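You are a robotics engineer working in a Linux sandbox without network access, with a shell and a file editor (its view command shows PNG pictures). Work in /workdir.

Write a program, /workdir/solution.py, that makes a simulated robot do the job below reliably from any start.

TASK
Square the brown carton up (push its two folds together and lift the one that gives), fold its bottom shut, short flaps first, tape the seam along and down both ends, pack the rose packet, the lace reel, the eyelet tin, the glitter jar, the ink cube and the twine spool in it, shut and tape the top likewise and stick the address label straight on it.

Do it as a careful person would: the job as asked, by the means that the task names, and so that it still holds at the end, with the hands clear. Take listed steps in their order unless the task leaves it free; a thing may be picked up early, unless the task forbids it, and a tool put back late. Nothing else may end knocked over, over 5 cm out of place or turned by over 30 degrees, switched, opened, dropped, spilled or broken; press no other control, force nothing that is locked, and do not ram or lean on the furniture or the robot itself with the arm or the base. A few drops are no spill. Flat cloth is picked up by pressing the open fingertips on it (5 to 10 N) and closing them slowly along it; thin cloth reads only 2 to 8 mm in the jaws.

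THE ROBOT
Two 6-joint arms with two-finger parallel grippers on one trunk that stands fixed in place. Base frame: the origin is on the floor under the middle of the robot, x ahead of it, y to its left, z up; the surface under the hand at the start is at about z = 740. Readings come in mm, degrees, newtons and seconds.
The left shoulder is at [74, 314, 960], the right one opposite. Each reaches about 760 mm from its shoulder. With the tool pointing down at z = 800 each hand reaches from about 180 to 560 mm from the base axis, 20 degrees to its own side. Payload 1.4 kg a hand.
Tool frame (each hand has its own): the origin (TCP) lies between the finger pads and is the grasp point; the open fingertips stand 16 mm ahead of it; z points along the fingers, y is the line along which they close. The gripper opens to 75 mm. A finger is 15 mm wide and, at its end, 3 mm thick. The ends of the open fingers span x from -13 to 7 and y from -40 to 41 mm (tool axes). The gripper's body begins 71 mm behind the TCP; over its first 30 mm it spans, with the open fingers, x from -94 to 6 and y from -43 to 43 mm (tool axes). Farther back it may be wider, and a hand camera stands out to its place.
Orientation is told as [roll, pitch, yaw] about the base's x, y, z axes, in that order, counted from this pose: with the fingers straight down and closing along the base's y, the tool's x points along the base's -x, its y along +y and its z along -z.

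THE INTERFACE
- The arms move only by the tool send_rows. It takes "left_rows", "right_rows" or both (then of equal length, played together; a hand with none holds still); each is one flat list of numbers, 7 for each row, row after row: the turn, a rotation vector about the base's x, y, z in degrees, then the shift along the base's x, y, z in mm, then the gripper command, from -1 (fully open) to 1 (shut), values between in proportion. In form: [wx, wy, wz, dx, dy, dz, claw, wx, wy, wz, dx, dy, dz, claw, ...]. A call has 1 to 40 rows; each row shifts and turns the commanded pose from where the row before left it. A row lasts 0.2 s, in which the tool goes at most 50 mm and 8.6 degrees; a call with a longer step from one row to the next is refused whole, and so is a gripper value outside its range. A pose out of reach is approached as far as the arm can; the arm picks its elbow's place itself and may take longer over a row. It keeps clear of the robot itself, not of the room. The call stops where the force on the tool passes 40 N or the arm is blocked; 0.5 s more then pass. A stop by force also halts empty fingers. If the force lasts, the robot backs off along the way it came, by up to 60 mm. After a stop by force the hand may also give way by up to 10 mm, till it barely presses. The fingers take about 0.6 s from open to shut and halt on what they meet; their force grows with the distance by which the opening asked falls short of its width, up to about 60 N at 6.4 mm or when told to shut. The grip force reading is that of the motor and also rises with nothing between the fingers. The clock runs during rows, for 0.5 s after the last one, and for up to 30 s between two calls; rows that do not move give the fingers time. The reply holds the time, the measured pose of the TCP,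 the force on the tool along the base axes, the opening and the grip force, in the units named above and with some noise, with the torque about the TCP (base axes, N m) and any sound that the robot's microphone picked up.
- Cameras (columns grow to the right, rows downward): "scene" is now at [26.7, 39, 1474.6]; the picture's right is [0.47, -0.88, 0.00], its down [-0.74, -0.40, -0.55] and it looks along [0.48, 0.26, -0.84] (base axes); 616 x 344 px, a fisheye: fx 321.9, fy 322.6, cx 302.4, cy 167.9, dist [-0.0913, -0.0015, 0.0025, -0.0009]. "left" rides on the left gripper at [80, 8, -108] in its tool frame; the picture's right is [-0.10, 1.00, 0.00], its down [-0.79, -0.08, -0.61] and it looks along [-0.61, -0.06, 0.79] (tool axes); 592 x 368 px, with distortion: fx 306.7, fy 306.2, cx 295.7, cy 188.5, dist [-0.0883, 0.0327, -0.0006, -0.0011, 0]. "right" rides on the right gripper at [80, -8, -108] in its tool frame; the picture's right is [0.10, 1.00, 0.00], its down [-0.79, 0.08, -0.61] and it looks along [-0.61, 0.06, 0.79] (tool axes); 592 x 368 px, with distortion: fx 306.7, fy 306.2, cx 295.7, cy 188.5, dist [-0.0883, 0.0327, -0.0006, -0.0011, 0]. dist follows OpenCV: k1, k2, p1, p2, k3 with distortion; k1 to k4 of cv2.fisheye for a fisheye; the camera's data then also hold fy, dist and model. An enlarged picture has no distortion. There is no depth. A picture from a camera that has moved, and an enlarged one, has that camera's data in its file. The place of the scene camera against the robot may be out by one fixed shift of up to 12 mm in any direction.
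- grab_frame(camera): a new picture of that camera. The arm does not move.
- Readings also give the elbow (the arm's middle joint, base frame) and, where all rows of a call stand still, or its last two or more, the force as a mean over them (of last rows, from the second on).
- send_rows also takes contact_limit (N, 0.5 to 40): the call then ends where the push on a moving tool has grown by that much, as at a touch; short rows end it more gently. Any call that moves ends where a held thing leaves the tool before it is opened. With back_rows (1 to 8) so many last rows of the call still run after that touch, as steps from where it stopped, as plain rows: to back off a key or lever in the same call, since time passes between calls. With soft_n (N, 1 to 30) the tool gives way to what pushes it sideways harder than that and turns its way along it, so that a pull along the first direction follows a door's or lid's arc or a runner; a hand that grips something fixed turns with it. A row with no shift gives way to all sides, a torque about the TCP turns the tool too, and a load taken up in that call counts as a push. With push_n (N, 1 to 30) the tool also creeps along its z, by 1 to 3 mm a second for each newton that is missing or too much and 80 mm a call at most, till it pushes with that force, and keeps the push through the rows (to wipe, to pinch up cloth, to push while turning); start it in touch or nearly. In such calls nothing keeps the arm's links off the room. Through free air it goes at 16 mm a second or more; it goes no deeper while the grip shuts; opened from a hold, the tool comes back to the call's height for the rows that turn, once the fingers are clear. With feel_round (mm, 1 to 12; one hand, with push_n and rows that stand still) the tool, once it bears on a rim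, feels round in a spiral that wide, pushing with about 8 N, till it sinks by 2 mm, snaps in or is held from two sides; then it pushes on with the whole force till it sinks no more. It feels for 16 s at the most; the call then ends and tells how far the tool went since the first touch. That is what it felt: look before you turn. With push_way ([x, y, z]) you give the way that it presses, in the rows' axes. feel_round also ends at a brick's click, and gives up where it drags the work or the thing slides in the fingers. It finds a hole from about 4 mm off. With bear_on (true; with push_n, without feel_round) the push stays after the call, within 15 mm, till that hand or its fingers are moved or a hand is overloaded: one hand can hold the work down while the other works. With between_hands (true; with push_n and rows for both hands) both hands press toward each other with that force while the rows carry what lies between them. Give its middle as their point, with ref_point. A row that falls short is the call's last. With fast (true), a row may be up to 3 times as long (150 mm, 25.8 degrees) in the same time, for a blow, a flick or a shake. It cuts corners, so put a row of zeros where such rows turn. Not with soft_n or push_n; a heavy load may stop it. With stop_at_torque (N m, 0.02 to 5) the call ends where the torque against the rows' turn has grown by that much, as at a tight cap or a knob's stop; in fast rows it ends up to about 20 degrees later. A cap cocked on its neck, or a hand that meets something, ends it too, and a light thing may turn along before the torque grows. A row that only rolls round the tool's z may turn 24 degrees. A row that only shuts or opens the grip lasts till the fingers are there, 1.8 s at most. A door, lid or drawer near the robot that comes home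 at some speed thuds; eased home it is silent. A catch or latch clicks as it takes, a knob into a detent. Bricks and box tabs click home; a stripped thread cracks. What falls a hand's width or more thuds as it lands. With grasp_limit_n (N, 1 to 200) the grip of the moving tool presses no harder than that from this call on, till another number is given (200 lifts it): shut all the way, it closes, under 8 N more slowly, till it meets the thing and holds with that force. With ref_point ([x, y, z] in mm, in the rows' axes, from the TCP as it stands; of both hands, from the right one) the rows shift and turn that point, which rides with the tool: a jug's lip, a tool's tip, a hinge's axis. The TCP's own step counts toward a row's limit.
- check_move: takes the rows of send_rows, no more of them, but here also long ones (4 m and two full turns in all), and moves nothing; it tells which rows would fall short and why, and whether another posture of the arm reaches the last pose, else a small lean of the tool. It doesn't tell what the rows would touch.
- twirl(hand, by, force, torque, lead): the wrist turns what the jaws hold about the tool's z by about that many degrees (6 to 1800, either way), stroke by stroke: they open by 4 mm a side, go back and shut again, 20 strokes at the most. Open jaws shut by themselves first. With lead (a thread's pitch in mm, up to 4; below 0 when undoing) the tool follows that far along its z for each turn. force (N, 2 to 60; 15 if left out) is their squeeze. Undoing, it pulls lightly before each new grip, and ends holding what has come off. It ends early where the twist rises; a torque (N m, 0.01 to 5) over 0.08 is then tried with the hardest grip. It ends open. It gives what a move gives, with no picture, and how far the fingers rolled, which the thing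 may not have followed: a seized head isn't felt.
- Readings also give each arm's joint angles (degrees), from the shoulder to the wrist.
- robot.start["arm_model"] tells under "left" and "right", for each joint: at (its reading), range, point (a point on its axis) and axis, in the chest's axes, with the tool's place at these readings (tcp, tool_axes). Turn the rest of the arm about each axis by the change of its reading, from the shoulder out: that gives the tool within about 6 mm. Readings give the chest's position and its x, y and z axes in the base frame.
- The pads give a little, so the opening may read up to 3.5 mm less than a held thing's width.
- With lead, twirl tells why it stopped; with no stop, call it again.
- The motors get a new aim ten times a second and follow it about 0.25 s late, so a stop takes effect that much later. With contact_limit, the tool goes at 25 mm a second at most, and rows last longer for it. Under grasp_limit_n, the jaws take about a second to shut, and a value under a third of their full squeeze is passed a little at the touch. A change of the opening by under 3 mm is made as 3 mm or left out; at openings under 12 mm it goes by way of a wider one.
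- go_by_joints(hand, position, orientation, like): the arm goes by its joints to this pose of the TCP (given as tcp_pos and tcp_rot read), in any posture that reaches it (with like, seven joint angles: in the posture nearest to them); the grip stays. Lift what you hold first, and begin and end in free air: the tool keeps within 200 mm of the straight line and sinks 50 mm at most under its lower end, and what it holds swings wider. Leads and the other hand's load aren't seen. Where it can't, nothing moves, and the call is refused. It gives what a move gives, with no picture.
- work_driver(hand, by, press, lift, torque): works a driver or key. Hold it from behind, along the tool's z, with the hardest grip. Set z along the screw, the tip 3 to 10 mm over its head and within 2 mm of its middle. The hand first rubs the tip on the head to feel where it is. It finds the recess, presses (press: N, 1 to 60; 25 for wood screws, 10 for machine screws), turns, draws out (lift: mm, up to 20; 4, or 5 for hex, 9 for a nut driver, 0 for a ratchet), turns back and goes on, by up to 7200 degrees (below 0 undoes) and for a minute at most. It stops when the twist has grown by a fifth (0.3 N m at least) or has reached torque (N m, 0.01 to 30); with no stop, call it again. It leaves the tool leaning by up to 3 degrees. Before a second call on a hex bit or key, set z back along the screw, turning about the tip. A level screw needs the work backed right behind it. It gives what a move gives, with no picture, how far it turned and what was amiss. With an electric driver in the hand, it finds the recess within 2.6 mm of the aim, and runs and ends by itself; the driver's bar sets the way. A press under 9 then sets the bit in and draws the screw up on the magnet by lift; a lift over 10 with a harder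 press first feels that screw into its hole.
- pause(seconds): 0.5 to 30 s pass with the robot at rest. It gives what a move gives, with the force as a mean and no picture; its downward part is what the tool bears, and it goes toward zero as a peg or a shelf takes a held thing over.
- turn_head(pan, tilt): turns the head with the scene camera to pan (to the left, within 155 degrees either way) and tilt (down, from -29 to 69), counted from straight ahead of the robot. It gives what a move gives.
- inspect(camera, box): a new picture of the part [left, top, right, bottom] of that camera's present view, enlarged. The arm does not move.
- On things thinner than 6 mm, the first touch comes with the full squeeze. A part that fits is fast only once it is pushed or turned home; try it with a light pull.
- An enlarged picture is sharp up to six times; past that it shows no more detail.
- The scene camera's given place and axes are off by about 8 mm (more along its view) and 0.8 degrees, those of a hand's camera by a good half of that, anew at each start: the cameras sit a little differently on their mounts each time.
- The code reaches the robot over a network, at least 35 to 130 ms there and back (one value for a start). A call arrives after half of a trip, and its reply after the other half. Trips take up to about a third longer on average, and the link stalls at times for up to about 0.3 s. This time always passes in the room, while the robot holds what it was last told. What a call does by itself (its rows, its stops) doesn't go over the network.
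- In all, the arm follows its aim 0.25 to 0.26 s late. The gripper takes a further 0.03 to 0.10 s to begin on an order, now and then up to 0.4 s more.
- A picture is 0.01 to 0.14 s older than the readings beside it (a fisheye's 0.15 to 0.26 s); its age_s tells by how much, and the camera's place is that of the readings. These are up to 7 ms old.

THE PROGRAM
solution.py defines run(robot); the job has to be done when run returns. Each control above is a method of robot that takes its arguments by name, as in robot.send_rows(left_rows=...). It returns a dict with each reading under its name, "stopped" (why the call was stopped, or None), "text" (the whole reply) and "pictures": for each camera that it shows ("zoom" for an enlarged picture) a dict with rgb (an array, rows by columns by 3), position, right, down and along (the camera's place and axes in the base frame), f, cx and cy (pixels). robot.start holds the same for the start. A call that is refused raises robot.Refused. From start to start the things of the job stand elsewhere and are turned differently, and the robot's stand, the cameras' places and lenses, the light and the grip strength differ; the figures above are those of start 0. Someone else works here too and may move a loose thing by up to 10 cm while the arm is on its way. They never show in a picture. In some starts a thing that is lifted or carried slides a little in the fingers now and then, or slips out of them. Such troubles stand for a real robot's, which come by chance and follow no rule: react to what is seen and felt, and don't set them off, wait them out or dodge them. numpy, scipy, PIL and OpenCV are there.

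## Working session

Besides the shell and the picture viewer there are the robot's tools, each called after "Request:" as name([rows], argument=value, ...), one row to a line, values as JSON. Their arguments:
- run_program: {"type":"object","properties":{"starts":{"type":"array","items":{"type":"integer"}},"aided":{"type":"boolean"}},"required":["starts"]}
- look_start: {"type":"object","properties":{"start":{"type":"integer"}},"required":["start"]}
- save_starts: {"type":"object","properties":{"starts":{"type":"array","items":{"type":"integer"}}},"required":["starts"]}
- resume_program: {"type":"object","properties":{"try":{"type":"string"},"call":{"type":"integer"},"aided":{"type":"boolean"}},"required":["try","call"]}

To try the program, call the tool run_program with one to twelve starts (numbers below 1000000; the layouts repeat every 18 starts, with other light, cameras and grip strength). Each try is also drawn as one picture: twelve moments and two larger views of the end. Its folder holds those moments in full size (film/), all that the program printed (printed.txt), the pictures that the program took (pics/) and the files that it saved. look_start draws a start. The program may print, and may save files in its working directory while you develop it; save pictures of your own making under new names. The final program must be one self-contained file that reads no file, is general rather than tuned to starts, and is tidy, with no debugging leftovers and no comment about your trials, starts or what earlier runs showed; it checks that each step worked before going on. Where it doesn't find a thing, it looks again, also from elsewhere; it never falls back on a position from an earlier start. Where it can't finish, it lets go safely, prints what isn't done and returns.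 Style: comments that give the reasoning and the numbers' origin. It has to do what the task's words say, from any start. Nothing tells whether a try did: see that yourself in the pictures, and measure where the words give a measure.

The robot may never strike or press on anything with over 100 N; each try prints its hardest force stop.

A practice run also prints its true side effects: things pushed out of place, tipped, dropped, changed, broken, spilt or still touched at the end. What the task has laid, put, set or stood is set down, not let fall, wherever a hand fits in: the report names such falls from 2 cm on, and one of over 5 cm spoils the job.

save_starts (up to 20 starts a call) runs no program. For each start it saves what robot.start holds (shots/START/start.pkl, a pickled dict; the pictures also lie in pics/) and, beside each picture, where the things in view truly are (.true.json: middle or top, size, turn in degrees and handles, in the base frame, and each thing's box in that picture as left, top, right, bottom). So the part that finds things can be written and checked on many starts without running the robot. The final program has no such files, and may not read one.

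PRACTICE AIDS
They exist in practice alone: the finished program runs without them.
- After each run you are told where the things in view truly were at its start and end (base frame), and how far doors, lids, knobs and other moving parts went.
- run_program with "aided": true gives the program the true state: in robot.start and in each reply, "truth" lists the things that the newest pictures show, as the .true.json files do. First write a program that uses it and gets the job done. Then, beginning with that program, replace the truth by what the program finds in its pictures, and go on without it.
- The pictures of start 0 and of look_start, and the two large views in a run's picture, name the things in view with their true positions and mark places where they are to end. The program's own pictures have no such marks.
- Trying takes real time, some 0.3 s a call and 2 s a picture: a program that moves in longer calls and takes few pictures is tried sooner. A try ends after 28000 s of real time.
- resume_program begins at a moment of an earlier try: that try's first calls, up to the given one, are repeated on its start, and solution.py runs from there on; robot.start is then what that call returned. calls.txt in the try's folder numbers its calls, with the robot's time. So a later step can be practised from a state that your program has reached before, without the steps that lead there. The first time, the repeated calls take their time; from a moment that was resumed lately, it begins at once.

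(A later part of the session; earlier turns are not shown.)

```bash
cd /workdir; cat src/07_things.py src/08_setup.py
```

```text
# --------------------------------------------------------------------------- loose things

# Colours as Cameras.hues gives them (the table is zero): the mean, and how far from it counts.
WHITE = vec((0.17, -0.12, 0.55), (0.12, 0.12, 0.28))
PALE = vec((0.19, -0.11, 0.20), (0.12, 0.11, 0.70))
TEAL = vec((-0.30, -0.09, -0.10), (0.20, 0.14, 0.80))
PINK = vec((0.55, -0.29, 0.08), (0.18, 0.14, 0.45))
GOLD = vec((0.45, 0.65, -0.25), (0.25, 0.33, 0.70))
PURPLE = vec((0.57, -0.80, -0.60), (0.33, 0.40, 1.00))
WOOD = vec((0.41, 0.25, 0.07), (0.14, 0.15, 0.40))
RED = vec((1.25, -0.08, -0.90), (0.42, 0.25, 0.90))
GLARING_RED = vec((1.05, -0.08, -0.70), (0.50, 0.21, 1.10))
BOARD_COLOUR = vec((0.42, 0.21, -0.50), (0.20, 0.19, 3.00))
BLACK = vec((0.20, -0.15, -1.50), (0.25, 0.20, 0.75))


class Patch:
    """A level disc (size: radius) or rectangle (size: half sides) of one colour on a thing."""

    def __init__(self, colour, height, size, centre=(0, 0), hole=None):
        self.colour, self.height, self.size, self.centre, self.hole = colour, height, size, centre, hole
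        self.radius = norm(vec(*centre)) + norm(np.atleast_1d(size))

    def pattern(self, cells, cell):
        """Weights that score 1 where the patch has its colour and a 4 mm rim round it has not."""
        def beyond(size):
            return norm(cells - self.centre) - size if np.isscalar(size) else (np.abs(cells - self.centre) - size).max(-1)

        outward = beyond(self.size)
        if self.hole is not None:
            outward = np.maximum(outward, -beyond(self.hole))
        inside = np.clip(0.5 - outward / cell, 0, 1)
        rim = np.clip(0.5 - (outward - 4) / cell, 0, 1) - inside
        inside *= 0.1 + np.exp(np.minimum(outward, 0) / 4)        # the edge tells most about the place
        return (inside / inside.sum() - rim / rim.sum()).astype(np.float32)


class Thing:
    """Something to be found and handled.

    It looks the same when turned by `symmetry` (0 if round).  A match has to score `least`,
    which is about two thirds of what it scores in plain view.  A hand's camera looks for the
    patches `close_up`, if there are any.
    """

    def __init__(self, name, size, symmetry, least, patches, close_up=None):
        self.name, self.size, self.symmetry = name, vec(*size), symmetry
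        self.least, self.patches, self.close_up = least, patches, close_up or patches
        self.hard_to_see = False
        self.radius = norm(self.size[:2]) / 2 if symmetry else size[0] / 2
        self.height = size[2]
        self.place = None

    def outline(self, place):
        """Points round its foot."""
        square = vec(*[point for point in itertools.product((-1, 0, 1), (-1, 0, 1), [0]) if any(point)])
        return place(0, 0, TABLE + 10) + (square if self.symmetry else unit(square)) * self.size / 2 @ place.axes.T

    def blocks(self, place=None):
        """A box round it, or two crossed ones for a round thing."""
        place, half = place or self.place, self.size / 2
        if self.symmetry:
            return [Block(place(0, 0, TABLE + half[2]), place.axes, half)]
        return [Block(place(0, 0, TABLE + half[2]), turn(EZ, yaw), half * (0.95, 0.5, 1)) for yaw in (0, 60, 120)]


class Gun(Thing):
    """The tape gun on its side.  Its frame: the handle's middle, u toward the roller."""

    def blocks(self, place=None):
        place = place or self.place
        parts = ((3, 0, 65, 13), (127, 28, 50, 50), (205, -16, 42, 32), (52, 38, 18, 28))
        return [Block(place(u, v, TABLE + 29), place.axes, (a, b, 29)) for u, v, a, b in parts]


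def things_of_the_job():
    """Sizes and marks as measured in pictures."""
    return (
        Thing("rose packet", (85, 52, 34), 180, 0.45,
              [Patch(WHITE, 34, (37, 21)), Patch(TEAL, 34, (42.5, 26), hole=(37, 21))]),
        Thing("lace reel", (54, 54, 26), 0, 0.57, [Patch(WHITE, 26, 17.5), Patch(PINK, 26, 27, hole=17.5)]),
        Thing("eyelet tin", (52, 52, 26), 0, 0.6, [Patch(PALE, 26, 25.5)]),
        Thing("ink cube", (50, 50, 24), 90, 0.28, [Patch(PURPLE, 24, (25, 25)), Patch(PURPLE, 2, (25, 25))]),
        Thing("glitter jar", (45, 45, 39), 0, 0.52, [Patch(WHITE, 40, 16), Patch(GOLD, 40, 22.5, hole=16)]),
        Thing("twine spool", (46, 46, 38), 0, 0.65, [Patch(WOOD, 38, 23)]),
        Gun("tape gun", (307, 125, 58), 360, 0.45,
            [Patch(RED, 57, 36, (127, 27.5)), Patch(BLACK, 55, 12.5, (233, -33)), Patch(RED, 42, (62, 12), (3, 0))],
            [Patch(GLARING_RED, 57, 36, (127, 27.5)), Patch(GLARING_RED, 42, (62, 12), (3, 0))]),
        Thing("address label", (114, 76, 75), 180, 0.55, [Patch(WHITE, 75, (57, 38))]))


class Terrain:
    """Where the table ends and where it holds things that are none of the job's."""

    XS, YS, CELL = np.arange(120, 880, 4), np.arange(-860, 620, 4), 4
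    HEIGHT = TABLE + 62               # of the stapler, the tallest of those near the work

    def __init__(self, eyes, survey, known):
        points = grid(self.XS, self.YS, [TABLE])[:, :, 0]
        bare = eyes.is_table(survey, eyes.plan_view(survey, self.XS, self.YS)).astype(np.uint8)
        table = np.zeros_like(bare)
        cv2.fillConvexPoly(table, cv2.convexHull(cv2.findNonZero(cv2.morphologyEx(bare, cv2.MORPH_OPEN, np.ones((7, 7))))), 1)
        for block in known:
            grown = Block(block.centre, block.axes, block.half + 8)
            bare |= np.isfinite(grown.entry(survey.position, points - survey.position))
        others = cv2.morphologyEx((1 - bare) & (table | (points[..., 0] > 620)), cv2.MORPH_OPEN, np.ones((4, 4)))
        self.to_edge, self.to_others = (self.CELL * (cv2.distanceTransform(free, cv2.DIST_L2, 5) - 0.5)
                                        for free in (table, 1 - others))
        self.near_edge = float(points[:, np.abs(self.YS + 50) < 200][table[:, np.abs(self.YS + 50) < 200] > 0, 0].min())

    def read(self, distances, points):
        return sample(distances, (points[..., 1::-1] - (self.YS[0], self.XS[0])) / self.CELL)

    def distance(self, points):
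        return np.hypot(np.maximum(self.read(self.to_others, points), 0), np.maximum(points[..., 2] - self.HEIGHT, 0))


class Eyes(Cameras):
    """Finds things in pictures."""

    def likeness(self, view, rgb, colour):
        spread = colour[1] * ((1.25, 1.25, 2.2) if view.arm else 1)         # a hand shades what it looks at
        return 1 / (1 + (((self.hues(view, rgb) - colour[0]) / spread)**2).sum(-1)**3).astype(np.float32)

    def match(self, view, thing, centre, reach, cell, yaws, base=TABLE, taken=()):
        """Lays each patch's plane out flat and slides the patch over it: best score and place."""
        patches = thing.close_up if view.arm else thing.patches
        span = int(max(patch.radius for patch in patches) / cell) + int(6 / cell)
        ticks = [np.arange(-n - span, n + span + 1) * cell for n in (np.ones(2) * reach / cell).astype(int)]
        xs, ys = centre[0] + ticks[0], centre[1] + ticks[1]
        cells = grid(*[np.arange(-span, span + 1) * cell] * 2)
        letters = np.ones((1 + 2 * int(1.6 / cell),) * 2)         # closing wipes out the print
        maps = [cv2.morphologyEx(self.likeness(view, self.plan_view(view, xs, ys, base + patch.height), patch.colour),
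                                 cv2.MORPH_CLOSE, letters) for patch in patches]
        spots = grid(xs[span:-span], ys[span:-span], [TABLE])[:, :, 0]
        free = np.ones(spots.shape[:2], bool)
        for block in taken:
            free &= block.distance(spots) > 10
        best = (-1, None)
        for yaw in yaws:
            own = cells @ Place(ZERO, yaw).axes[:2, :2]
            scores = free * np.mean([cv2.matchTemplate(image, patch.pattern(own, cell), cv2.TM_CCORR)
                                     for image, patch in zip(maps, patches)], 0)
            if scores.max() > best[0]:
                best = scores.max(), Place(spots[np.unravel_index(scores.argmax(), free.shape)], yaw)
        return best

    def find(self, view, thing, centre, reach, yaws=None, base=TABLE, taken=()):
        """A thing's place within `reach` of a point, coarsely and then finely; None if not there."""
        size = max(patch.radius for patch in thing.patches)
        step = 200 / size if thing.symmetry else 0                # degrees that move its rim 3.5 mm
        low, high = yaws or (0, thing.symmetry)
        place = self.match(view, thing, centre, reach, 2, np.arange(low, high + 0.1, step or 1), base, taken)[1]
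        for reach, cell, part in ((5, 1, 0.33), (2, 0.5, 0.1)):
            turns = np.unique(place.yaw + step * part * np.arange(-3, 4))
            score, place = self.match(view, thing, place.centre, reach, cell, turns, base)
        self.score = score
        return place if score > thing.least * (0.8 if view.arm else 1) else None

    def contour(self, view, carton):
        """The carton's outline in a view: plate numbers, points in the plates' frames, and for each
        the way along the edge and the way out.  Only points that nothing hides or backs are kept."""
        plates, rows = carton.plates(), []
        for number, plate in enumerate(plates):
            eye = (view.position - plate.centre) @ plate.axes
            for along, out, side, face in itertools.product((0, 1), (0, 1), (-1, 1), (-1, 1)):
                if along != out and (eye[out] * side > plate.half[out]) != (eye[2] * face > plate.half[2]):
                    count = int(plate.half[along] / 4)
                    points = np.zeros((count, 3)) + plate.half * (side * np.eye(3)[out] + face * EZ)
                    points[:, along] = np.linspace(4 - plate.half[along], plate.half[along] - 4, count)
                    rows += [np.r_[number, point, np.eye(3)[along], side * np.eye(3)[out] + face * EZ] for point in points]
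        rows = np.array(rows)
        points, tangents, normals = on_plates(plates, rows)
        pixels, across = across_edges(view, points, tangents, 0.3 * normals)
        rays = view.rays(pixels + 2 * across)
        clear = np.isinf([plate.entry(view.position, view.rays(pixels + k * across)) for plate in plates for k in (2, 7)]).all(0)
        for arm in self.rig.arms:
            centres, radii = arm.balls(arm.joints)
            clear &= (norm(np.cross(rays[:, None], centres - view.position)) > radii + 6).all(1)
        return rows[clear & view.shows(points, 8)]

    def fit_carton(self, view, carton, loose, reach, most_twist):
        """Shifts, turns and bends the carton's model onto its outline; also tells what share of that fits."""
        board = cv2.GaussianBlur(self.likeness(view, cv2.GaussianBlur(view.rgb, (0, 0), 0.8), BOARD_COLOUR), (0, 0), 0.8)

        def outline(model, rows):
            points, tangents, normals = on_plates(model.plates(), rows)
            return across_edges(view, points, tangents, 0.3 * normals)

        rows = self.contour(view, carton)
        points, across = on_plates(carton.plates(), rows)[0], outline(carton, rows)[1]
        shifts = grid(*[np.arange(-reach, reach + 1, 5)] * 2, [0]).reshape(-1, 1, 3)
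        best = (-1, None)
        for twist in np.linspace(-most_twist, most_twist, max(11, most_twist // 3 + 1)):
            pixels = view.pixels(carton.place.centre + (points - carton.place.centre) @ turn(EZ, twist).T + shifts)
            scores = (sample(board, pixels - 7 * across) * (1 - sample(board, pixels + 7 * across))).sum(1)
            if scores.max() > best[0]:
                best = scores.max(), carton.but(place=carton.place.moved((*shifts[scores.argmax(), 0, :2], twist)))
        carton, values = best[1], np.zeros(8)
        spreads = vec(15, 15, 5, *[15 if name in loose else 1 for name in ("corner", "short", "short", "long", "long")])
        for pixel_reach in (25, 16, 9, 5, 3):
            rows = self.contour(view, carton.varied(values))
            pixels, across = outline(carton.varied(values), rows)
            steps = np.arange(-pixel_reach - 2, pixel_reach + 2.1, 0.5)
            offsets, heights = steepest(-np.gradient(profiles(board, pixels, across, steps), 0.5, axis=1), steps, pixel_reach)
            good = (heights > 0.12) & (np.abs(offsets) < pixel_reach)
            if good.sum() < 20:
                return 0, None
            found = (pixels + offsets[:, None] * across)[good]
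            values = fit(lambda v: ((view.pixels(on_plates(carton.varied(v).plates(), rows[good])[0]) - found) * across[good]).sum(1),
                         values, spreads, pixel_reach / 2.5, rounds=2)
        self.score, self.seen = good.mean(), (view, pixels, good)
        return good.mean(), carton.varied(values)

    def survey(self, low=(170, -820), high=(830, 570)):
        """Enlarged scene pictures of a part of the table, joined as if seen straight down."""
        counts = np.ceil(np.subtract(high, low) / 380).astype(int)
        xs, ys = (np.linspace(a, b, n + 1) for a, b, n in zip(low, high, counts))
        return self.stitch([self.take(around=grid(xs[i:i + 2] + (-15, 15), ys[j:j + 2] + (-15, 15), [TABLE]).reshape(-1, 3))
                            for i in range(counts[0]) for j in range(counts[1])], low, high)

    def stitch(self, tiles, low, high, cell=0.7):
        xs, ys = np.arange(low[0], high[0] + 90, cell), np.arange(low[1] - 60, high[1] + 60, cell)
        rgb = 0
        for view in [self.corrected(self.latest["scene"])] + tiles:
            plan = self.plan_view(view, xs, ys)
            rgb = np.where(plan.any(-1, keepdims=True), plan, rgb)
        x, y, z = view.position
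        joined = View(dict(rgb=rgb, position=view.position, right=EY, down=EX, along=-EZ, f=(z - TABLE) / cell,
                           cx=(y - ys[0]) / cell, cy=(x - xs[0]) / cell))
        joined.camera, joined.arm = "scene", None
        return joined


# ---------------------------------------------------------------------------- getting ready

class Setup:
    """What the robot knows of the table, and how it comes to know it."""

    def __init__(self, robot):
        self.rig = Rig(robot)
        self.eyes = Eyes(self.rig)
        self.left, self.right = self.rig.arms
        *self.items, self.gun, self.label = things_of_the_job()
        self.carton = None

    def attempt(self, step, *args, tries=3):
        """Does a step; if it fails, gets the hands clear and tries again."""
        for left in reversed(range(tries)):
            try:
                return step(*args)
            except (Trouble, self.rig.robot.Refused) as trouble:
                print(f"At {self.rig.reply['clock']:.0f} s: {trouble}.")
                self.withdraw()
                if not left:
                    raise

    def withdraw(self):
        """Lets go of any flap, backs both hands off, puts back what they carry, and parks them."""
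        rig = self.rig
        for arm in rig.arms[::-1]:                              # the left hand tends to be the one that holds
            if arm.put_back and arm.width < 15:                 # it has fallen out
                arm.release()
            if 1.5 < arm.width < 6:
                rig.grip(arm, 35)
            rig.back_off(arm)
        for arm in rig.arms * 2:                                # one may have to wait for the other
            with contextlib.suppress(Trouble):
                if arm.put_back:
                    arm.put_back()
                rig.park(arm)

    def note(self, thing, place):
        """Remembers where a thing lies, or with None that it has left the table."""
        thing.place = place
        self.rig.obstacles[thing.name] = thing.blocks() if place else []

    def note_carton(self, carton):
        self.carton = carton
        self.rig.obstacles["carton"] = carton.plates()

    def calibrate(self):
        """Both hands look at the flat carton from many postures; that shows their errors."""
        rig, eyes = self.rig, self.eyes
        rig.park()
        rig.read(rig.robot.turn_head(**HEAD))
        eyes.latest.clear()
        rig.obstacles["back"] = [Block(vec(900, 0, 900), np.eye(3), (340, 900, 300))]
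        place = eyes.find_flat_carton()
        halves = [[place(u + a, b, TABLE) for a in (-135, 135) for b in (-165, 165)] for u in (-15, 185)]
        views = [eyes.take(around=half) for half in halves]
        outline, normals = flat_outline()
        beside = place.centre + ((outline + 25 * normals) * (1, 1, 0) + TABLE * EZ) @ place.axes.T
        for arm in rig.arms:
            for joints in eyes.viewpoints(arm, place, 15):
                try:
                    rig.travel(arm, Aim(*arm.chain(joints)[:2]), FULL_OPEN)
                except Trouble:
                    continue                                    # one view less does no harm
                views.append(eyes.take(arm))
            rig.park(arm)
            eyes.learn_table([view for view in views if view.arm is arm], beside)
        if place.off(eyes.find_flat_carton())[0] > 8:
            raise Trouble("the carton was moved while the cameras looked at it")
        self.views = views
        self.note_carton(Carton(eyes.calibrate(views, place), lying=True, corner=2))
        for arm in rig.arms:
            rig.forget_aim(arm, told=arm.told)

    def survey(self):
        """Finds everything on the table."""
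        rig, eyes = self.rig, self.eyes
        rig.park()
        view = self.view = eyes.survey()
        known = self.carton.plates()
        searches = [(self.gun, vec(390, -500, 0), (220, 260), (-45, 55)), (self.label, vec(650, -280, 0), (190, 240), None)]
        for thing, centre, reach, yaws in searches + [(item, vec(470, 70, 0), (290, 420), None) for item in self.items]:
            self.note(thing, eyes.find(view, thing, centre, reach, yaws, taken=known))
            if thing.place is None:
                raise Trouble(f"the {thing.name} is not to be seen")
            if thing is not self.label:
                known += thing.blocks()
        rig.terrain = Terrain(eyes, view, known)
        # The instruction card leans back from 485 mm behind the table's near edge.
        rig.obstacles["back"] = [Block(vec(rig.terrain.near_edge + 700, 0, 880), np.eye(3), (200, 900, 140))]
        feeder = self.feeder()
        rig.obstacles["feeder"] = [Block(feeder(25, 0, TABLE + 36), feeder.axes, (61, 63, 36))]

    def feeder(self):
        """The label's place, with u pointing into its feeder."""
        return Place(self.label.place.centre, wrap(self.label.place.yaw, 180))
```

```bash
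cd /workdir; cat src/09_handling.py src/15_job.py src/14_label.py; cat dev2/stage.py dev2/s1.py dev2/mk.py
```

```text
# ------------------------------------------------------------------- handling small things

GENTLE = 10                           # N: holds any of the six things and dents none
HOVER = 75                            # mm back from a grasp, where the hand's camera sees the thing


class Grasp:
    """How a hand holds a thing: it leans by `pitch` toward `yaw`, counted from the thing's own."""

    def __init__(self, arm, thing, yaw, pitch):
        self.arm, self.thing, self.yaw, self.pitch = arm, thing, yaw, pitch
        self.opening = min(thing.size[1] + 20, FULL_OPEN)

    def at(self, place, base=TABLE):
        """The aim with the thing standing at a place.  A high hold leaves room to its neighbours."""
        axes = leaning(heading(place.yaw + self.yaw), self.pitch)
        pads = place(0, 0, base + self.thing.height - 8)
        return Aim(pads + axes @ vec(3, 0, 9), axes)


class Handling(Setup):
    """Picks things up, sets them down and drags them."""

    def fits(self, arm, aims, opening, ignore=()):
        """Room that a hand has at some aims close to the table, to limits and to other things."""
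        room = arm.room(*aims)
        if room > 0:
            joints = [arm.solve(aim.tip, aim.axes)[0] for aim in aims]
            room = min(room, self.rig.gap(arm, joints, opening, TABLE - 8, ignore).min() + 3)
        return room

    def ease(self, grasp, place):
        aim = grasp.at(place)
        aims = aim, aim.back(HOVER), aim.shifted(50 * EZ)
        return self.fits(grasp.arm, aims, grasp.opening, [grasp.thing.name])

    def grasps(self, arm, thing, place, steepest_lean=45):
        """The best grasp for each lean that has one, the most upright and roomy first."""
        outward = yaw_of(place.centre - arm.points[0]) - place.yaw
        yaws = np.arange(0, 360, thing.symmetry) if thing.symmetry else outward + np.arange(-90, 91, 15)
        rated = []
        for pitch in range(-10, steepest_lean + 1, 5):
            options = [Grasp(arm, thing, yaw, pitch) for yaw in yaws]
            room, grasp = max(((min(self.ease(g, place), 12) - abs(wrap(g.yaw - outward)) / 90, g)
                               for g in options), key=lambda pair: pair[0])
            if room > 1:
                rated.append((room - abs(pitch) / 2, grasp))
        return [grasp for _, grasp in sorted(rated, key=lambda pair: -pair[0])]

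    def look_for(self, thing, *arms):
        """Parks the arms (or those given) and finds a thing anew, near its old place and then anywhere."""
        self.rig.park(*arms)
        others = [block for name, blocks in self.rig.obstacles.items() if name not in (thing.name, "feeder", "back")
                  for block in blocks]
        near = [block.centre + vec(x, y, 0) for block in thing.blocks() for x in (-165, 165) for y in (-165, 165)]
        yaws = (thing.place.yaw - 20, thing.place.yaw + 20) if thing is self.gun else None
        place = (self.eyes.find(self.eyes.take(around=near), thing, thing.place.centre, 130, yaws, taken=others)
                 or self.eyes.find(self.eyes.survey(), thing, vec(470, -100, 0), (290, 600), taken=others))
        if place is None:
            raise Trouble(f"the {thing.name} is not to be seen")
        self.note(thing, place)

    def still_there(self, arm, thing):
        """Checks a thing's place with the hand's camera; False if it has been moved far."""
        old = thing.place
        yaws = (old.yaw - 12, old.yaw + 12) if thing.symmetry else None
        place = self.eyes.find(self.eyes.take(arm), thing, old.centre, 12, yaws)
        if place:
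            self.note(thing, place if thing.symmetry else Place(place.centre, old.yaw))
        elif not thing.hard_to_see:
            # If the scene camera finds it unmoved, glare or shade is at fault, and that place will do.
            self.look_for(thing, arm)
            thing.hard_to_see = old.off(thing.place)[0] < 6
            return False
        thing.hard_to_see = False
        return True

    def pick(self, grasp):
        """Lifts a thing.  False, with the hand empty and clear, if the plan has to be made anew."""
        rig, arm, thing = self.rig, grasp.arm, grasp.thing
        rig.travel(arm, grasp.at(thing.place).back(HOVER), grasp.opening)
        if not self.still_there(arm, thing):
            return False
        aim = grasp.at(thing.place)
        rig.move(arm, aim.back(45))
        rig.settle(arm, within=1.5)
        if rig.move(arm, aim, may_stop=True, contact_limit=18):
            rig.grip(arm, 0, GENTLE)
            if self.holds(grasp) and rig.shift(arm, 50 * EZ, rest=1, may_stop=True) and self.holds(grasp):
                middle = (thing.place(0, 0, TABLE + thing.height / 2) - aim.tip) @ aim.axes
                arm.take(vec((*middle, thing.radius)), functools.partial(self.put, grasp, thing.place))
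                self.rig.obstacles[thing.name] = []
                return True
        self.let_go(grasp)
        self.look_for(thing, arm)
        return False

    def holds(self, grasp):
        return -7 < grasp.arm.width - grasp.thing.size[1] < 3

    def let_go(self, grasp, opening=None):
        arm = grasp.arm
        self.rig.grip(arm, opening or grasp.opening)
        arm.release()
        self.rig.move(arm, arm.aim.back(HOVER - 15) if arm.aim.tip[2] < TABLE + 40 else arm.aim)

    def put(self, grasp, place):
        """Carries a held thing to a place on the table and sets it down."""
        rig, arm, aim = self.rig, grasp.arm, grasp.at(place)
        rig.travel(arm, aim.shifted(50 * EZ))
        rig.move(arm, aim.shifted(8 * EZ))
        rig.move(arm, aim.shifted(-EZ), step=3)
        self.let_go(grasp)
        self.note(grasp.thing, place)

    def pressing(self, place, spot, yaw, pitch):
        """The aim for both fingertips to lie on a spot (u, v, z) of a thing at a place."""
        axes = leaning(heading(place.yaw + yaw), pitch)
        return Aim(place(*spot) - 7 * axes[:, 0], axes)

    def plan_drag(self, arm, name, start, end, spots, span):
        """The spot, yaw, lean and opening with which a hand best drags a thing; None if there are none.

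        `span` tells how far apart the fingertips may stand for a yaw; the farther, the better they turn it.
        """
        end = Place(end.centre, start.yaw + wrap(end.yaw - start.yaw))
        outward = np.mean([yaw_of(place.centre - arm.points[0]) - place.yaw for place in (start, end)])
        best = (0, None)
        for spot, pitch, yaw in itertools.product(spots, (20, 30, 40, 48, 55), outward + vec(0, -20, 20, -40, 40)):
            aims = [self.pressing(place, spot, yaw, pitch) for place in (start, end)]
            aims += [aims[0].toward(aims[1], 0.5)] + [aim.back(60) for aim in aims]
            room, opening = self.fits(arm, aims, span(yaw), [name]), span(yaw)
            rating = min(room, 12) + opening / 5 - pitch / 20
            if room > 1 and rating > best[0]:
                best = rating, ((spot, yaw, pitch), opening)
        return best[1]

    def drag(self, arm, start, end, hold, force):
        """Presses on a thing with both fingertips and slides it; they grip better than the table."""
        rig = self.rig
        first, last = (self.pressing(place, *hold) for place in (start, end))
        rig.move(arm, first.shifted(8 * EZ))
        rig.settle(arm, within=1.5)
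        height = rig.bear(arm, first, -force * EZ)[2] * EZ
        pull = 0.4 * force * unit(last.tip - first.tip + 1e-6)
        rig.move(arm, *[aim.shifted(height).pushing(pull - force * EZ) for aim in (first, last)], step=8, rest=1)
        rig.push_home(arm, force)
        rig.lift_off(arm, 20 * EZ - 45 * last.axes[:, 2])

    def room_at(self, thing, points, radius):
        """Gaps that a disc at each of some points on the table leaves to everything else."""
        terrain = self.rig.terrain
        room = np.minimum(terrain.distance(points), terrain.read(terrain.to_edge, points) + 15)
        for name, blocks in self.rig.obstacles.items():
            for block in blocks if name != thing.name else ():
                room = np.minimum(room, block.distance(points))
        return room - radius

    def plan_move(self, thing, keep_out):
        """A grasp, and a free place outside some blocks where the left hand can take it again."""
        def rooms(points, radius):
            return self.room_at(thing, points, radius), np.min([block.distance(points) for block in keep_out], 0) - radius

        spots = grid(np.arange(225, 680, 8), np.arange(0, 580, 8), [TABLE + 10]).reshape(-1, 3)
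        room, outside = rooms(spots, thing.size[1] / 2)
        stretch = np.maximum(norm(at_height(self.left.points[0], TABLE) - spots) - 450, 0)
        # Just enough room for fingers is best: that leaves the most for the things to come.
        spare = room - 30 - (thing.radius - thing.size[1] / 2) / 2
        cost = np.maximum(-2 * spare, 0.1 * spare) + stretch / 5 + norm(spots - thing.place.centre) / 60
        usable = (room > 14) & (outside > 3)
        spots = spots[usable][np.argsort(cost[usable])]
        for arm in self.rig.arms:
            near = spots[norm(spots - at_height(arm.points[0], TABLE)) < 620]
            for grasp in self.grasps(arm, thing, thing.place):
                for spot, swing in itertools.product(near[:360:3], (0, -30, 30, -60, 60)):
                    place = Place(spot, yaw_of(spot - arm.points[0]) - grasp.yaw + swing)
                    if (np.min(rooms(thing.outline(place), 0), 1) > (10, 3)).all() and self.ease(grasp, place) > 4:
                        return grasp, place
        return None

    def plan_fetch(self, thing):
        """For a thing that lies too far off, or askew: a drag after which a hand can take it."""
        def span(yaw):
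            length, width, _ = thing.size
            return min(length / abs(sin(yaw) + 1e-6), width / abs(cos(yaw)), 2 * thing.radius, 93) - 18

        start = thing.place
        shifts = grid(np.arange(-150, 21, 10), np.arange(-120, 121, 10), [0]).reshape(-1, 3)
        ends = start(0, 0, TABLE + 10) + shifts[norm(shifts) > 35]        # it turns more readily as it slides
        room = self.room_at(thing, np.linspace(start(0, 0, TABLE + 10), ends, 9)[1:], thing.radius)
        for arm in sorted(self.rig.arms, key=lambda arm: norm(start.centre - arm.points[0])):
            cost = norm(ends - arm.points[0]) / 8 - np.minimum(room[-1], 20) - 4 * np.minimum(room.min(0), 0)
            for end in ends[np.argsort(cost)[:40:4]]:
                place = Place(end, start.yaw + wrap(yaw_of(end - arm.points[0]) - start.yaw, thing.symmetry or 1))
                if any(self.grasps(hand, thing, place) for hand in self.rig.arms):
                    plan = self.plan_drag(arm, thing.name, start, place, [(0, 0, TABLE + thing.height)], span)
                    if plan:
                        return arm, place, *plan
        return None

    def move_aside(self, thing, keep_out):
        """Takes a thing to the left, out of some blocks.  False if there is no way to do it now."""
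        for _ in range(5):
            move = self.plan_move(thing, keep_out)
            if move:
                self.rig.park(*[arm for arm in self.rig.arms if arm is not move[0].arm])
                if self.pick(move[0]):
                    self.put(*move)
                    return True
                continue
            fetch = None if self.grasps(self.left, thing, thing.place, 25) else self.plan_fetch(thing)
            if fetch is None:
                return False
            arm, end, hold, opening = fetch
            self.rig.park(*[other for other in self.rig.arms if other is not arm])
            self.rig.travel(arm, self.pressing(thing.place, *hold).back(60), opening)
            if self.still_there(arm, thing):
                self.drag(arm, thing.place, end, hold, 5)
                self.note(thing, end)
                self.look_for(thing)
        return False


# -------------------------------------------------------------------------------- the job

class Job(Labelling):
    """Puts the steps in order.  Each begins with a look, so it can be tried again."""

    def shut_and_tape(self, centre, lift):
        for deepest in (158, 163, 166):
            self.attempt(self.bring, 90, self.carton.place.centre, lift)
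            self.attempt(self.fold_shorts, deepest)
            self.attempt(self.bring, 180, centre, lift)
            if self.attempt(self.tape_shut, centre):
                return
        raise Trouble("the long flaps jam on the short ones")

    def turn_upright(self):
        self.attempt(self.turn_over)
        # Nearer than for taping, so that the hand reaches into it upright.
        self.attempt(self.bring, 90, vec(max(345, self.rig.terrain.near_edge + 65), max(self.work[1], -25), 0), 16)

    def steps(self):
        attempt = self.attempt
        return [("finding the things", lambda: (attempt(self.calibrate), attempt(self.survey))),
                ("making room", lambda: attempt(self.make_room)),
                ("squaring the carton up", lambda: attempt(self.erect, tries=4)),
                ("shutting and taping the bottom", lambda: self.shut_and_tape(self.work, 16)),
                ("turning the carton over", self.turn_upright),
                *[(f"packing the {name}", functools.partial(attempt, self.pack, item))
                  for name in PLACES for item in self.items if item.name == name],
                # Filled, it is slid, not lifted; farther left, the gun gets down its lower near end.
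                ("shutting and taping the top", lambda: self.shut_and_tape(vec(WORK_X + 12, 28, 0), 2)),
                ("putting the tape gun back", lambda: attempt(self.return_gun)),
                ("sticking the label on", lambda: attempt(self.stick_label))]


def run(robot):
    job = Job(robot)
    steps = job.steps()
    try:
        while steps:
            steps[0][1]()
            steps.pop(0)
        job.rig.park()
        print("The carton is packed, taped and labelled.")
    except (Trouble, robot.Refused) as trouble:
        print(f"Giving up: {trouble}.  Not done: {', '.join(name for name, _ in steps)}.")


# ------------------------------------------------------------------------------ the label

class Labelling(Packing):
    """Sticks the label where the instruction card shows it: lengthwise, midway along one flap."""

    def take_label(self):
        """Pinches the 22 mm that jut out of the feeder, and peels the rest off."""
        rig, arm = self.rig, self.right
        self.look_for(self.label)
        feeder = self.feeder()
        aim = Aim(feeder(-45, 0, TABLE + self.label.height), leaning(feeder.u, 65, -feeder.v))
        rig.travel(arm, aim.shifted(12 * EZ - 50 * feeder.u), 30)
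        rig.move(arm, aim.shifted(-20 * feeder.u))
        rig.settle(arm)
        rig.move(arm, aim, step=5)
        rig.settle(arm, within=1.2)
        rig.grip(arm, 0, PINCH)
        self.mark("label")
        rig.move(arm, aim.shifted(15 * EZ), aim.shifted(50 * EZ - 10 * feeder.u), step=4)
        rig.move(arm, aim.shifted(130 * EZ - 70 * feeder.u))
        arm.take(vec((0, 0, 35, 42), (0, 20, 80, 45)))
        rig.obstacles[self.label.name] = []
        if arm.width < 0.2:
            arm.release()
            raise Trouble("the fingers missed the label")

    def lay_label(self):
        """The drooping far edge sticks first; the hand then swings down round it and slips out."""
        rig, arm, place = self.rig, self.right, self.seam()

        def at(u, above):
            return Aim(place(u, -43, self.carton.top + above), leaning(place.u, 62, -place.v))

        rig.travel(arm, at(-15, 125))
        rig.move(arm, at(-15, 85))
        rig.settle(arm)
        rig.move(arm, at(-19, 64), at(-29, 45), at(-37, 25), at(-42, 9), step=3)
        arm.jaws = 12
        arm.release()
        rig.move(arm, at(-42, 14), rest=5)
        rig.move(arm, at(-55, 13), at(-75, 14), step=3)
        rig.move(arm, at(-110, 70))

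    def label_on_carton(self):
        place, top = self.see_carton().place, self.carton.top
        view = self.eyes.take(around=[place(u, v, top) for u in (-140, 140) for v in (-110, 110)])
        return self.eyes.find(view, self.label, place.centre, 80, base=top - self.label.height)

    def stick_label(self):
        rig, arm = self.rig, self.right
        if not self.label_on_carton():
            if not len(arm.cargo) or arm.width < 0.2:
                self.take_label()
            self.lay_label()
        found = self.label_on_carton()
        if not found:
            raise Trouble("the label is not on the carton")
        place = Place(found.centre, wrap(found.yaw, 180))
        # Dabs, for wiping would drag the carton along.
        dabs = [self.pressing(place, (u, 0, self.carton.top), 0, 15) for u in np.linspace(46, -46, 5)]
        rig.travel(arm, dabs[0].shifted(60 * EZ), 44)
        for aim in dabs:
            rig.move(arm, aim.shifted(8 * EZ))
            rig.bear(arm, aim, -10 * EZ)
            self.mark("dab")
            rig.lift_off(arm, 10 * EZ)
        rig.shift(arm, 50 * EZ)
        askew = abs(wrap(place.yaw - self.carton.place.yaw, 180))
        if askew > 5:
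            print(f"The label sits {askew:.0f} degrees askew.")
TRIES=2
ABBR=lambda n:''.join(w[0] for w in n.split()[2:])
_follow=Rig.follow
def follow(s,paths,**k):
    try: return _follow(s,paths,**k)
    finally:
        if VERBOSE[0]: log('    f',s.robot.n,*[f'{a.name[0]} {a.aim.tip} F{a.aim.force} lag{a.lag} read{vec(*s.reply[a.name+"_wrist_force"]).round()} w{a.width}' for a in paths],*s.sounds[follow.n:]); follow.n=len(s.sounds)
follow.n=0; Rig.follow=follow; VERBOSE=[False]
def loud(f):
    def g(j):
        VERBOSE[0]=True
        try: f(j)
        finally: VERBOSE[0]=False
    return g
class Dev(TOP):
    pics=0
    def mark(s,word):
        spy=s.rig.robot
        if not spy.truth: log('  @',word,spy.n); return
        r=spy.grab_frame(camera='scene'); cv2.imwrite(f'm{spy.n:03d}_{word}.png',r['pictures']['scene']['rgb'][...,::-1]); c=spy.now.get('brown carton')
        log('  @',word,spy.n,'t%.0f'%spy.clock,*((c['centre'],c['yaw'],c['tilt']) if c else ()),*['%s=%g'%(ABBR(k),t['now']) for k,t in spy.now.items() if k.startswith('brown carton') and 'now' in t and abs(t['now'])>2 and k[13:]!='back wall'],
            *[f'| {a.name[0]} {a.lag} F{vec(*s.rig.reply[a.name+"_wrist_force"]).round()} w{a.width}' for a in s.rig.arms if np.abs(a.joints-PARKED).max()>6])
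    def see_flat_carton(s):
        p=super().see_flat_carton(); log('  flat',p.centre[:2],round(p.yaw,1),s.rig.robot.now.get('brown carton',{}).get('centre')); return p
    def see_carton(s,*a,**k):
        expected=s.carton
        try: c=super().see_carton(*a,**k)
        finally:
            if hasattr(s.eyes,'seen'):
                v,px,good=s.eyes.seen; im=v.rgb.copy()
                for p,g in zip(px,good): cv2.circle(im,(int(p[0]+.5),int(p[1]+.5)),1,(0,255,255) if g else (255,0,0),-1)
                cv2.imwrite(f'c{s.rig.robot.n:03d}.png',im[...,::-1]); pickle.dump(freeze(dict(view=v,expected=expected,a=a,hues=s.eyes.table_hues,q=[x.reading for x in s.rig.arms])),open(f'c{s.rig.robot.n:03d}.pkl','wb')); del s.eyes.seen
        log('  see',s.rig.robot.n,c.place.centre[:2],'%.1f corner %.1f'%(c.place.yaw,c.corner),vec(*c.short),vec(*c.long),'on end'*c.on_end,'score %.2f'%s.eyes.score,'off %.0f %.0f'%expected.place.off(c.place)); s.mark('seen'); return c
    def pick(s,g):
        ok=super().pick(g); log('  pick',g.thing.name,g.arm.name,g.pitch,ok,g.arm.width,'score %.2f'%s.eyes.score,s.rig.robot.n); return ok
    def attempt(s,step,*a,**k):
        r=super().attempt(step,*a,tries=TRIES); log(' ok',step.__name__,s.rig.robot.n,'t%.0f'%s.rig.robot.clock); return r
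    def withdraw(s):
        log(*[l.strip()[19:60] for l in traceback.format_exc().splitlines() if l.startswith('  File')][1:]); s.mark('trouble'); super().withdraw()
    def still_there(s,arm,thing):
        old=thing.place; ok=super().still_there(arm,thing)
        if not ok or thing is s.gun: log('  still',thing.name,ok,'score %.2f'%s.eyes.score,'off %.0f %.0f'%old.off(thing.place))
        return ok
    def survey(s):
        super().survey(); pickle.dump(freeze(s.view),open('survey.pkl','wb'))
    def taped_share(s):
        r=super().taped_share(); log('  tape share %.2f'%r,'rips',s.rig.heard('rip')); return r
    def put(s,g,p): super().put(g,p); log('  put',p.centre[:2])
    def drag(s,arm,a,b,*k): log('  drag',a.centre[:2],round(a.yaw,1),b.centre[:2],round(b.yaw,1),k); loud(lambda j:TOP.drag(s,arm,a,b,*k))(s)
def print(*a): log('PRINT',*a)
def checkpoint(job,name):
    drop=lambda d,*k:{a:b for a,b in d.items() if a not in k}
    e=drop(vars(job.eyes),'seen'); e['latest']={}
    S=dict(job=drop(vars(job),'views','view'),rig=drop(vars(job.rig),'reply'),eyes=e,arms=[vars(a) for a in job.rig.arms],n=job.rig.robot.n,name=name,truth=job.rig.robot.truth)
    pickle.dump(freeze(S),open(f'k_{name}.pkl','wb')); log('==',name,'call',S['n'],'t%.0f'%job.rig.robot.clock)
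def play(robot,stages):
    spy=Spy(robot); job=Dev(spy); t0=time.time(); first=0
    if STATE: import zlib; D=restore(job,pickle.loads(zlib.decompress(base64.b64decode(STATE)))); spy.n=D['n']
    stages=stages(job)
    if STATE:
        first=[k for k,_ in stages].index(FIRST) if FIRST else [k for k,_ in stages].index(D['name'])+1
    try:
        for name,f in stages[first:]:
            f(job); checkpoint(job,name)
            if name==LAST: break
    except Exception: log('\n'.join([l[:200] for l in traceback.format_exc().splitlines() if l.startswith('  File') or not l.startswith(' ')][-6:])); job.mark('fail'); checkpoint(job,'fail')
    log('real %.0f'%(time.time()-t0))
def _look(s,word):
    v=s.eyes.take(s.right); n=s.rig.robot.n; cv2.imwrite(f'h{n:03d}_{word}.png',v.rgb[...,::-1]); t=s.rig.robot.now.get('red tape gun')
    pickle.dump(freeze(dict(view=v,pose=s.right.pose,gun=t,hues=s.eyes.table_hues)),open(f'h{n:03d}.pkl','wb'))
    log('  look',word,n,'lag',s.right.lag,'w',s.right.width,*((t['centre'],t['handles'],t['yaw'],t['tilt']) if t else ()))
def _rolled(s,grip,u,z,e,F,drift):
    O,G=grip.gun_in(s.right.pose); p=s.seam(); d=(O+G@ROLLER-p(0,0,s.carton.top))@p.axes; r=s.rig
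    log('   %3d %6.1f %5.1f %2d %-8s-> u %6.1f v %4.1f z %5.1f e %4.1f'%(r.robot.n,u,z,e,F,*d,np.degrees(np.arcsin(-G[2,0]))),drift,'L',s.left.lag.round(),*[l.split('heard')[1] for l in r.sounds[_rolled.n:]]); _rolled.n=len(r.sounds)
_rolled.n=0; Dev.look=_look; Dev.rolled=_rolled
def _packed(s,thing,v,found):
    n=s.rig.robot.n; cv2.imwrite(f'p{n:03d}.png',v.rgb[...,::-1]); box=s.crosswise(); T=s.rig.robot.now
    pickle.dump(freeze(dict(view=v,box=box,truth=T,hues=s.eyes.table_hues,name=thing.name)),open(f'p{n:03d}.pkl','wb'))
    c=T.get('brown carton inside'); log('  found',thing.name,n,found and (found.centre-box.centre)@box.axes,'score %.2f'%s.eyes.score)
    if c: o=Place(vec(*(c.get('centre') or c.get('top'))),-90+wrap(c['yaw']+90,180)); log('  truly',*[f"| {i.name[-4:]} {(vec(*T[i.name]['centre'])-o(0,0,FLOOR+i.height/2))@o.axes} {T[i.name]['tilt']}" for i in s.items if i.name in T and norm((T[i.name]['centre']-o.centre)[:2])<130])
Dev.packed=_packed
NAMES=['find','room','square','bottom','over','tin','reel','packet','spool','jar','cube','top','gun','label']
def show(j):
    j.rig.park(); c=j.carton; v=j.eyes.take(around=[c.place(a,b,z) for a in(-170,170) for b in(-130,130) for z in (TABLE,c.top)]); cv2.imwrite(f'z{j.rig.robot.n:03d}.png',v.rgb[...,::-1])
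def run(robot):
    play(robot,lambda j:[(n,lambda j,f=f:f()) for n,(_,f) in zip(NAMES,j.steps())]+[('show',show)]+MORE)
MORE=[]
#!/usr/bin/env python3
"mk.py STAGES.py [last] [run checkpoint]: joins src and the harness into solution.py"
import sys,glob,base64,zlib,re,pickle,py_compile
a=sys.argv[1:]; src=''.join(open(f).read() for f in sorted(glob.glob('/workdir/src/[0-9]*.py')))
top=re.findall(r'^class (\w+)',src,re.M)[-1]; state=''
if len(a)>3:
    raw=open(f'/workdir/runs/{a[2]}/k_{a[3]}.pkl','rb').read(); state=base64.b64encode(zlib.compress(raw)).decode(); print('resume',a[2],'call',dict(pickle.loads(raw)[1])['n'])
d='/workdir/dev2/'
open('/workdir/solution.py','w').write(src+open(d+'spy.py').read()+f'TOP={top}\nLAST={a[1] if len(a)>1 else None!r}\nSTATE={state!r}\nFIRST={a[4] if len(a)>4 else None!r}\n'+open(d+'stage.py').read()+open(d+'s1.py').read()+(open(d+a[0]).read() if a[0]!='s1.py' else ''))
py_compile.compile('/workdir/solution.py',doraise=True)
```

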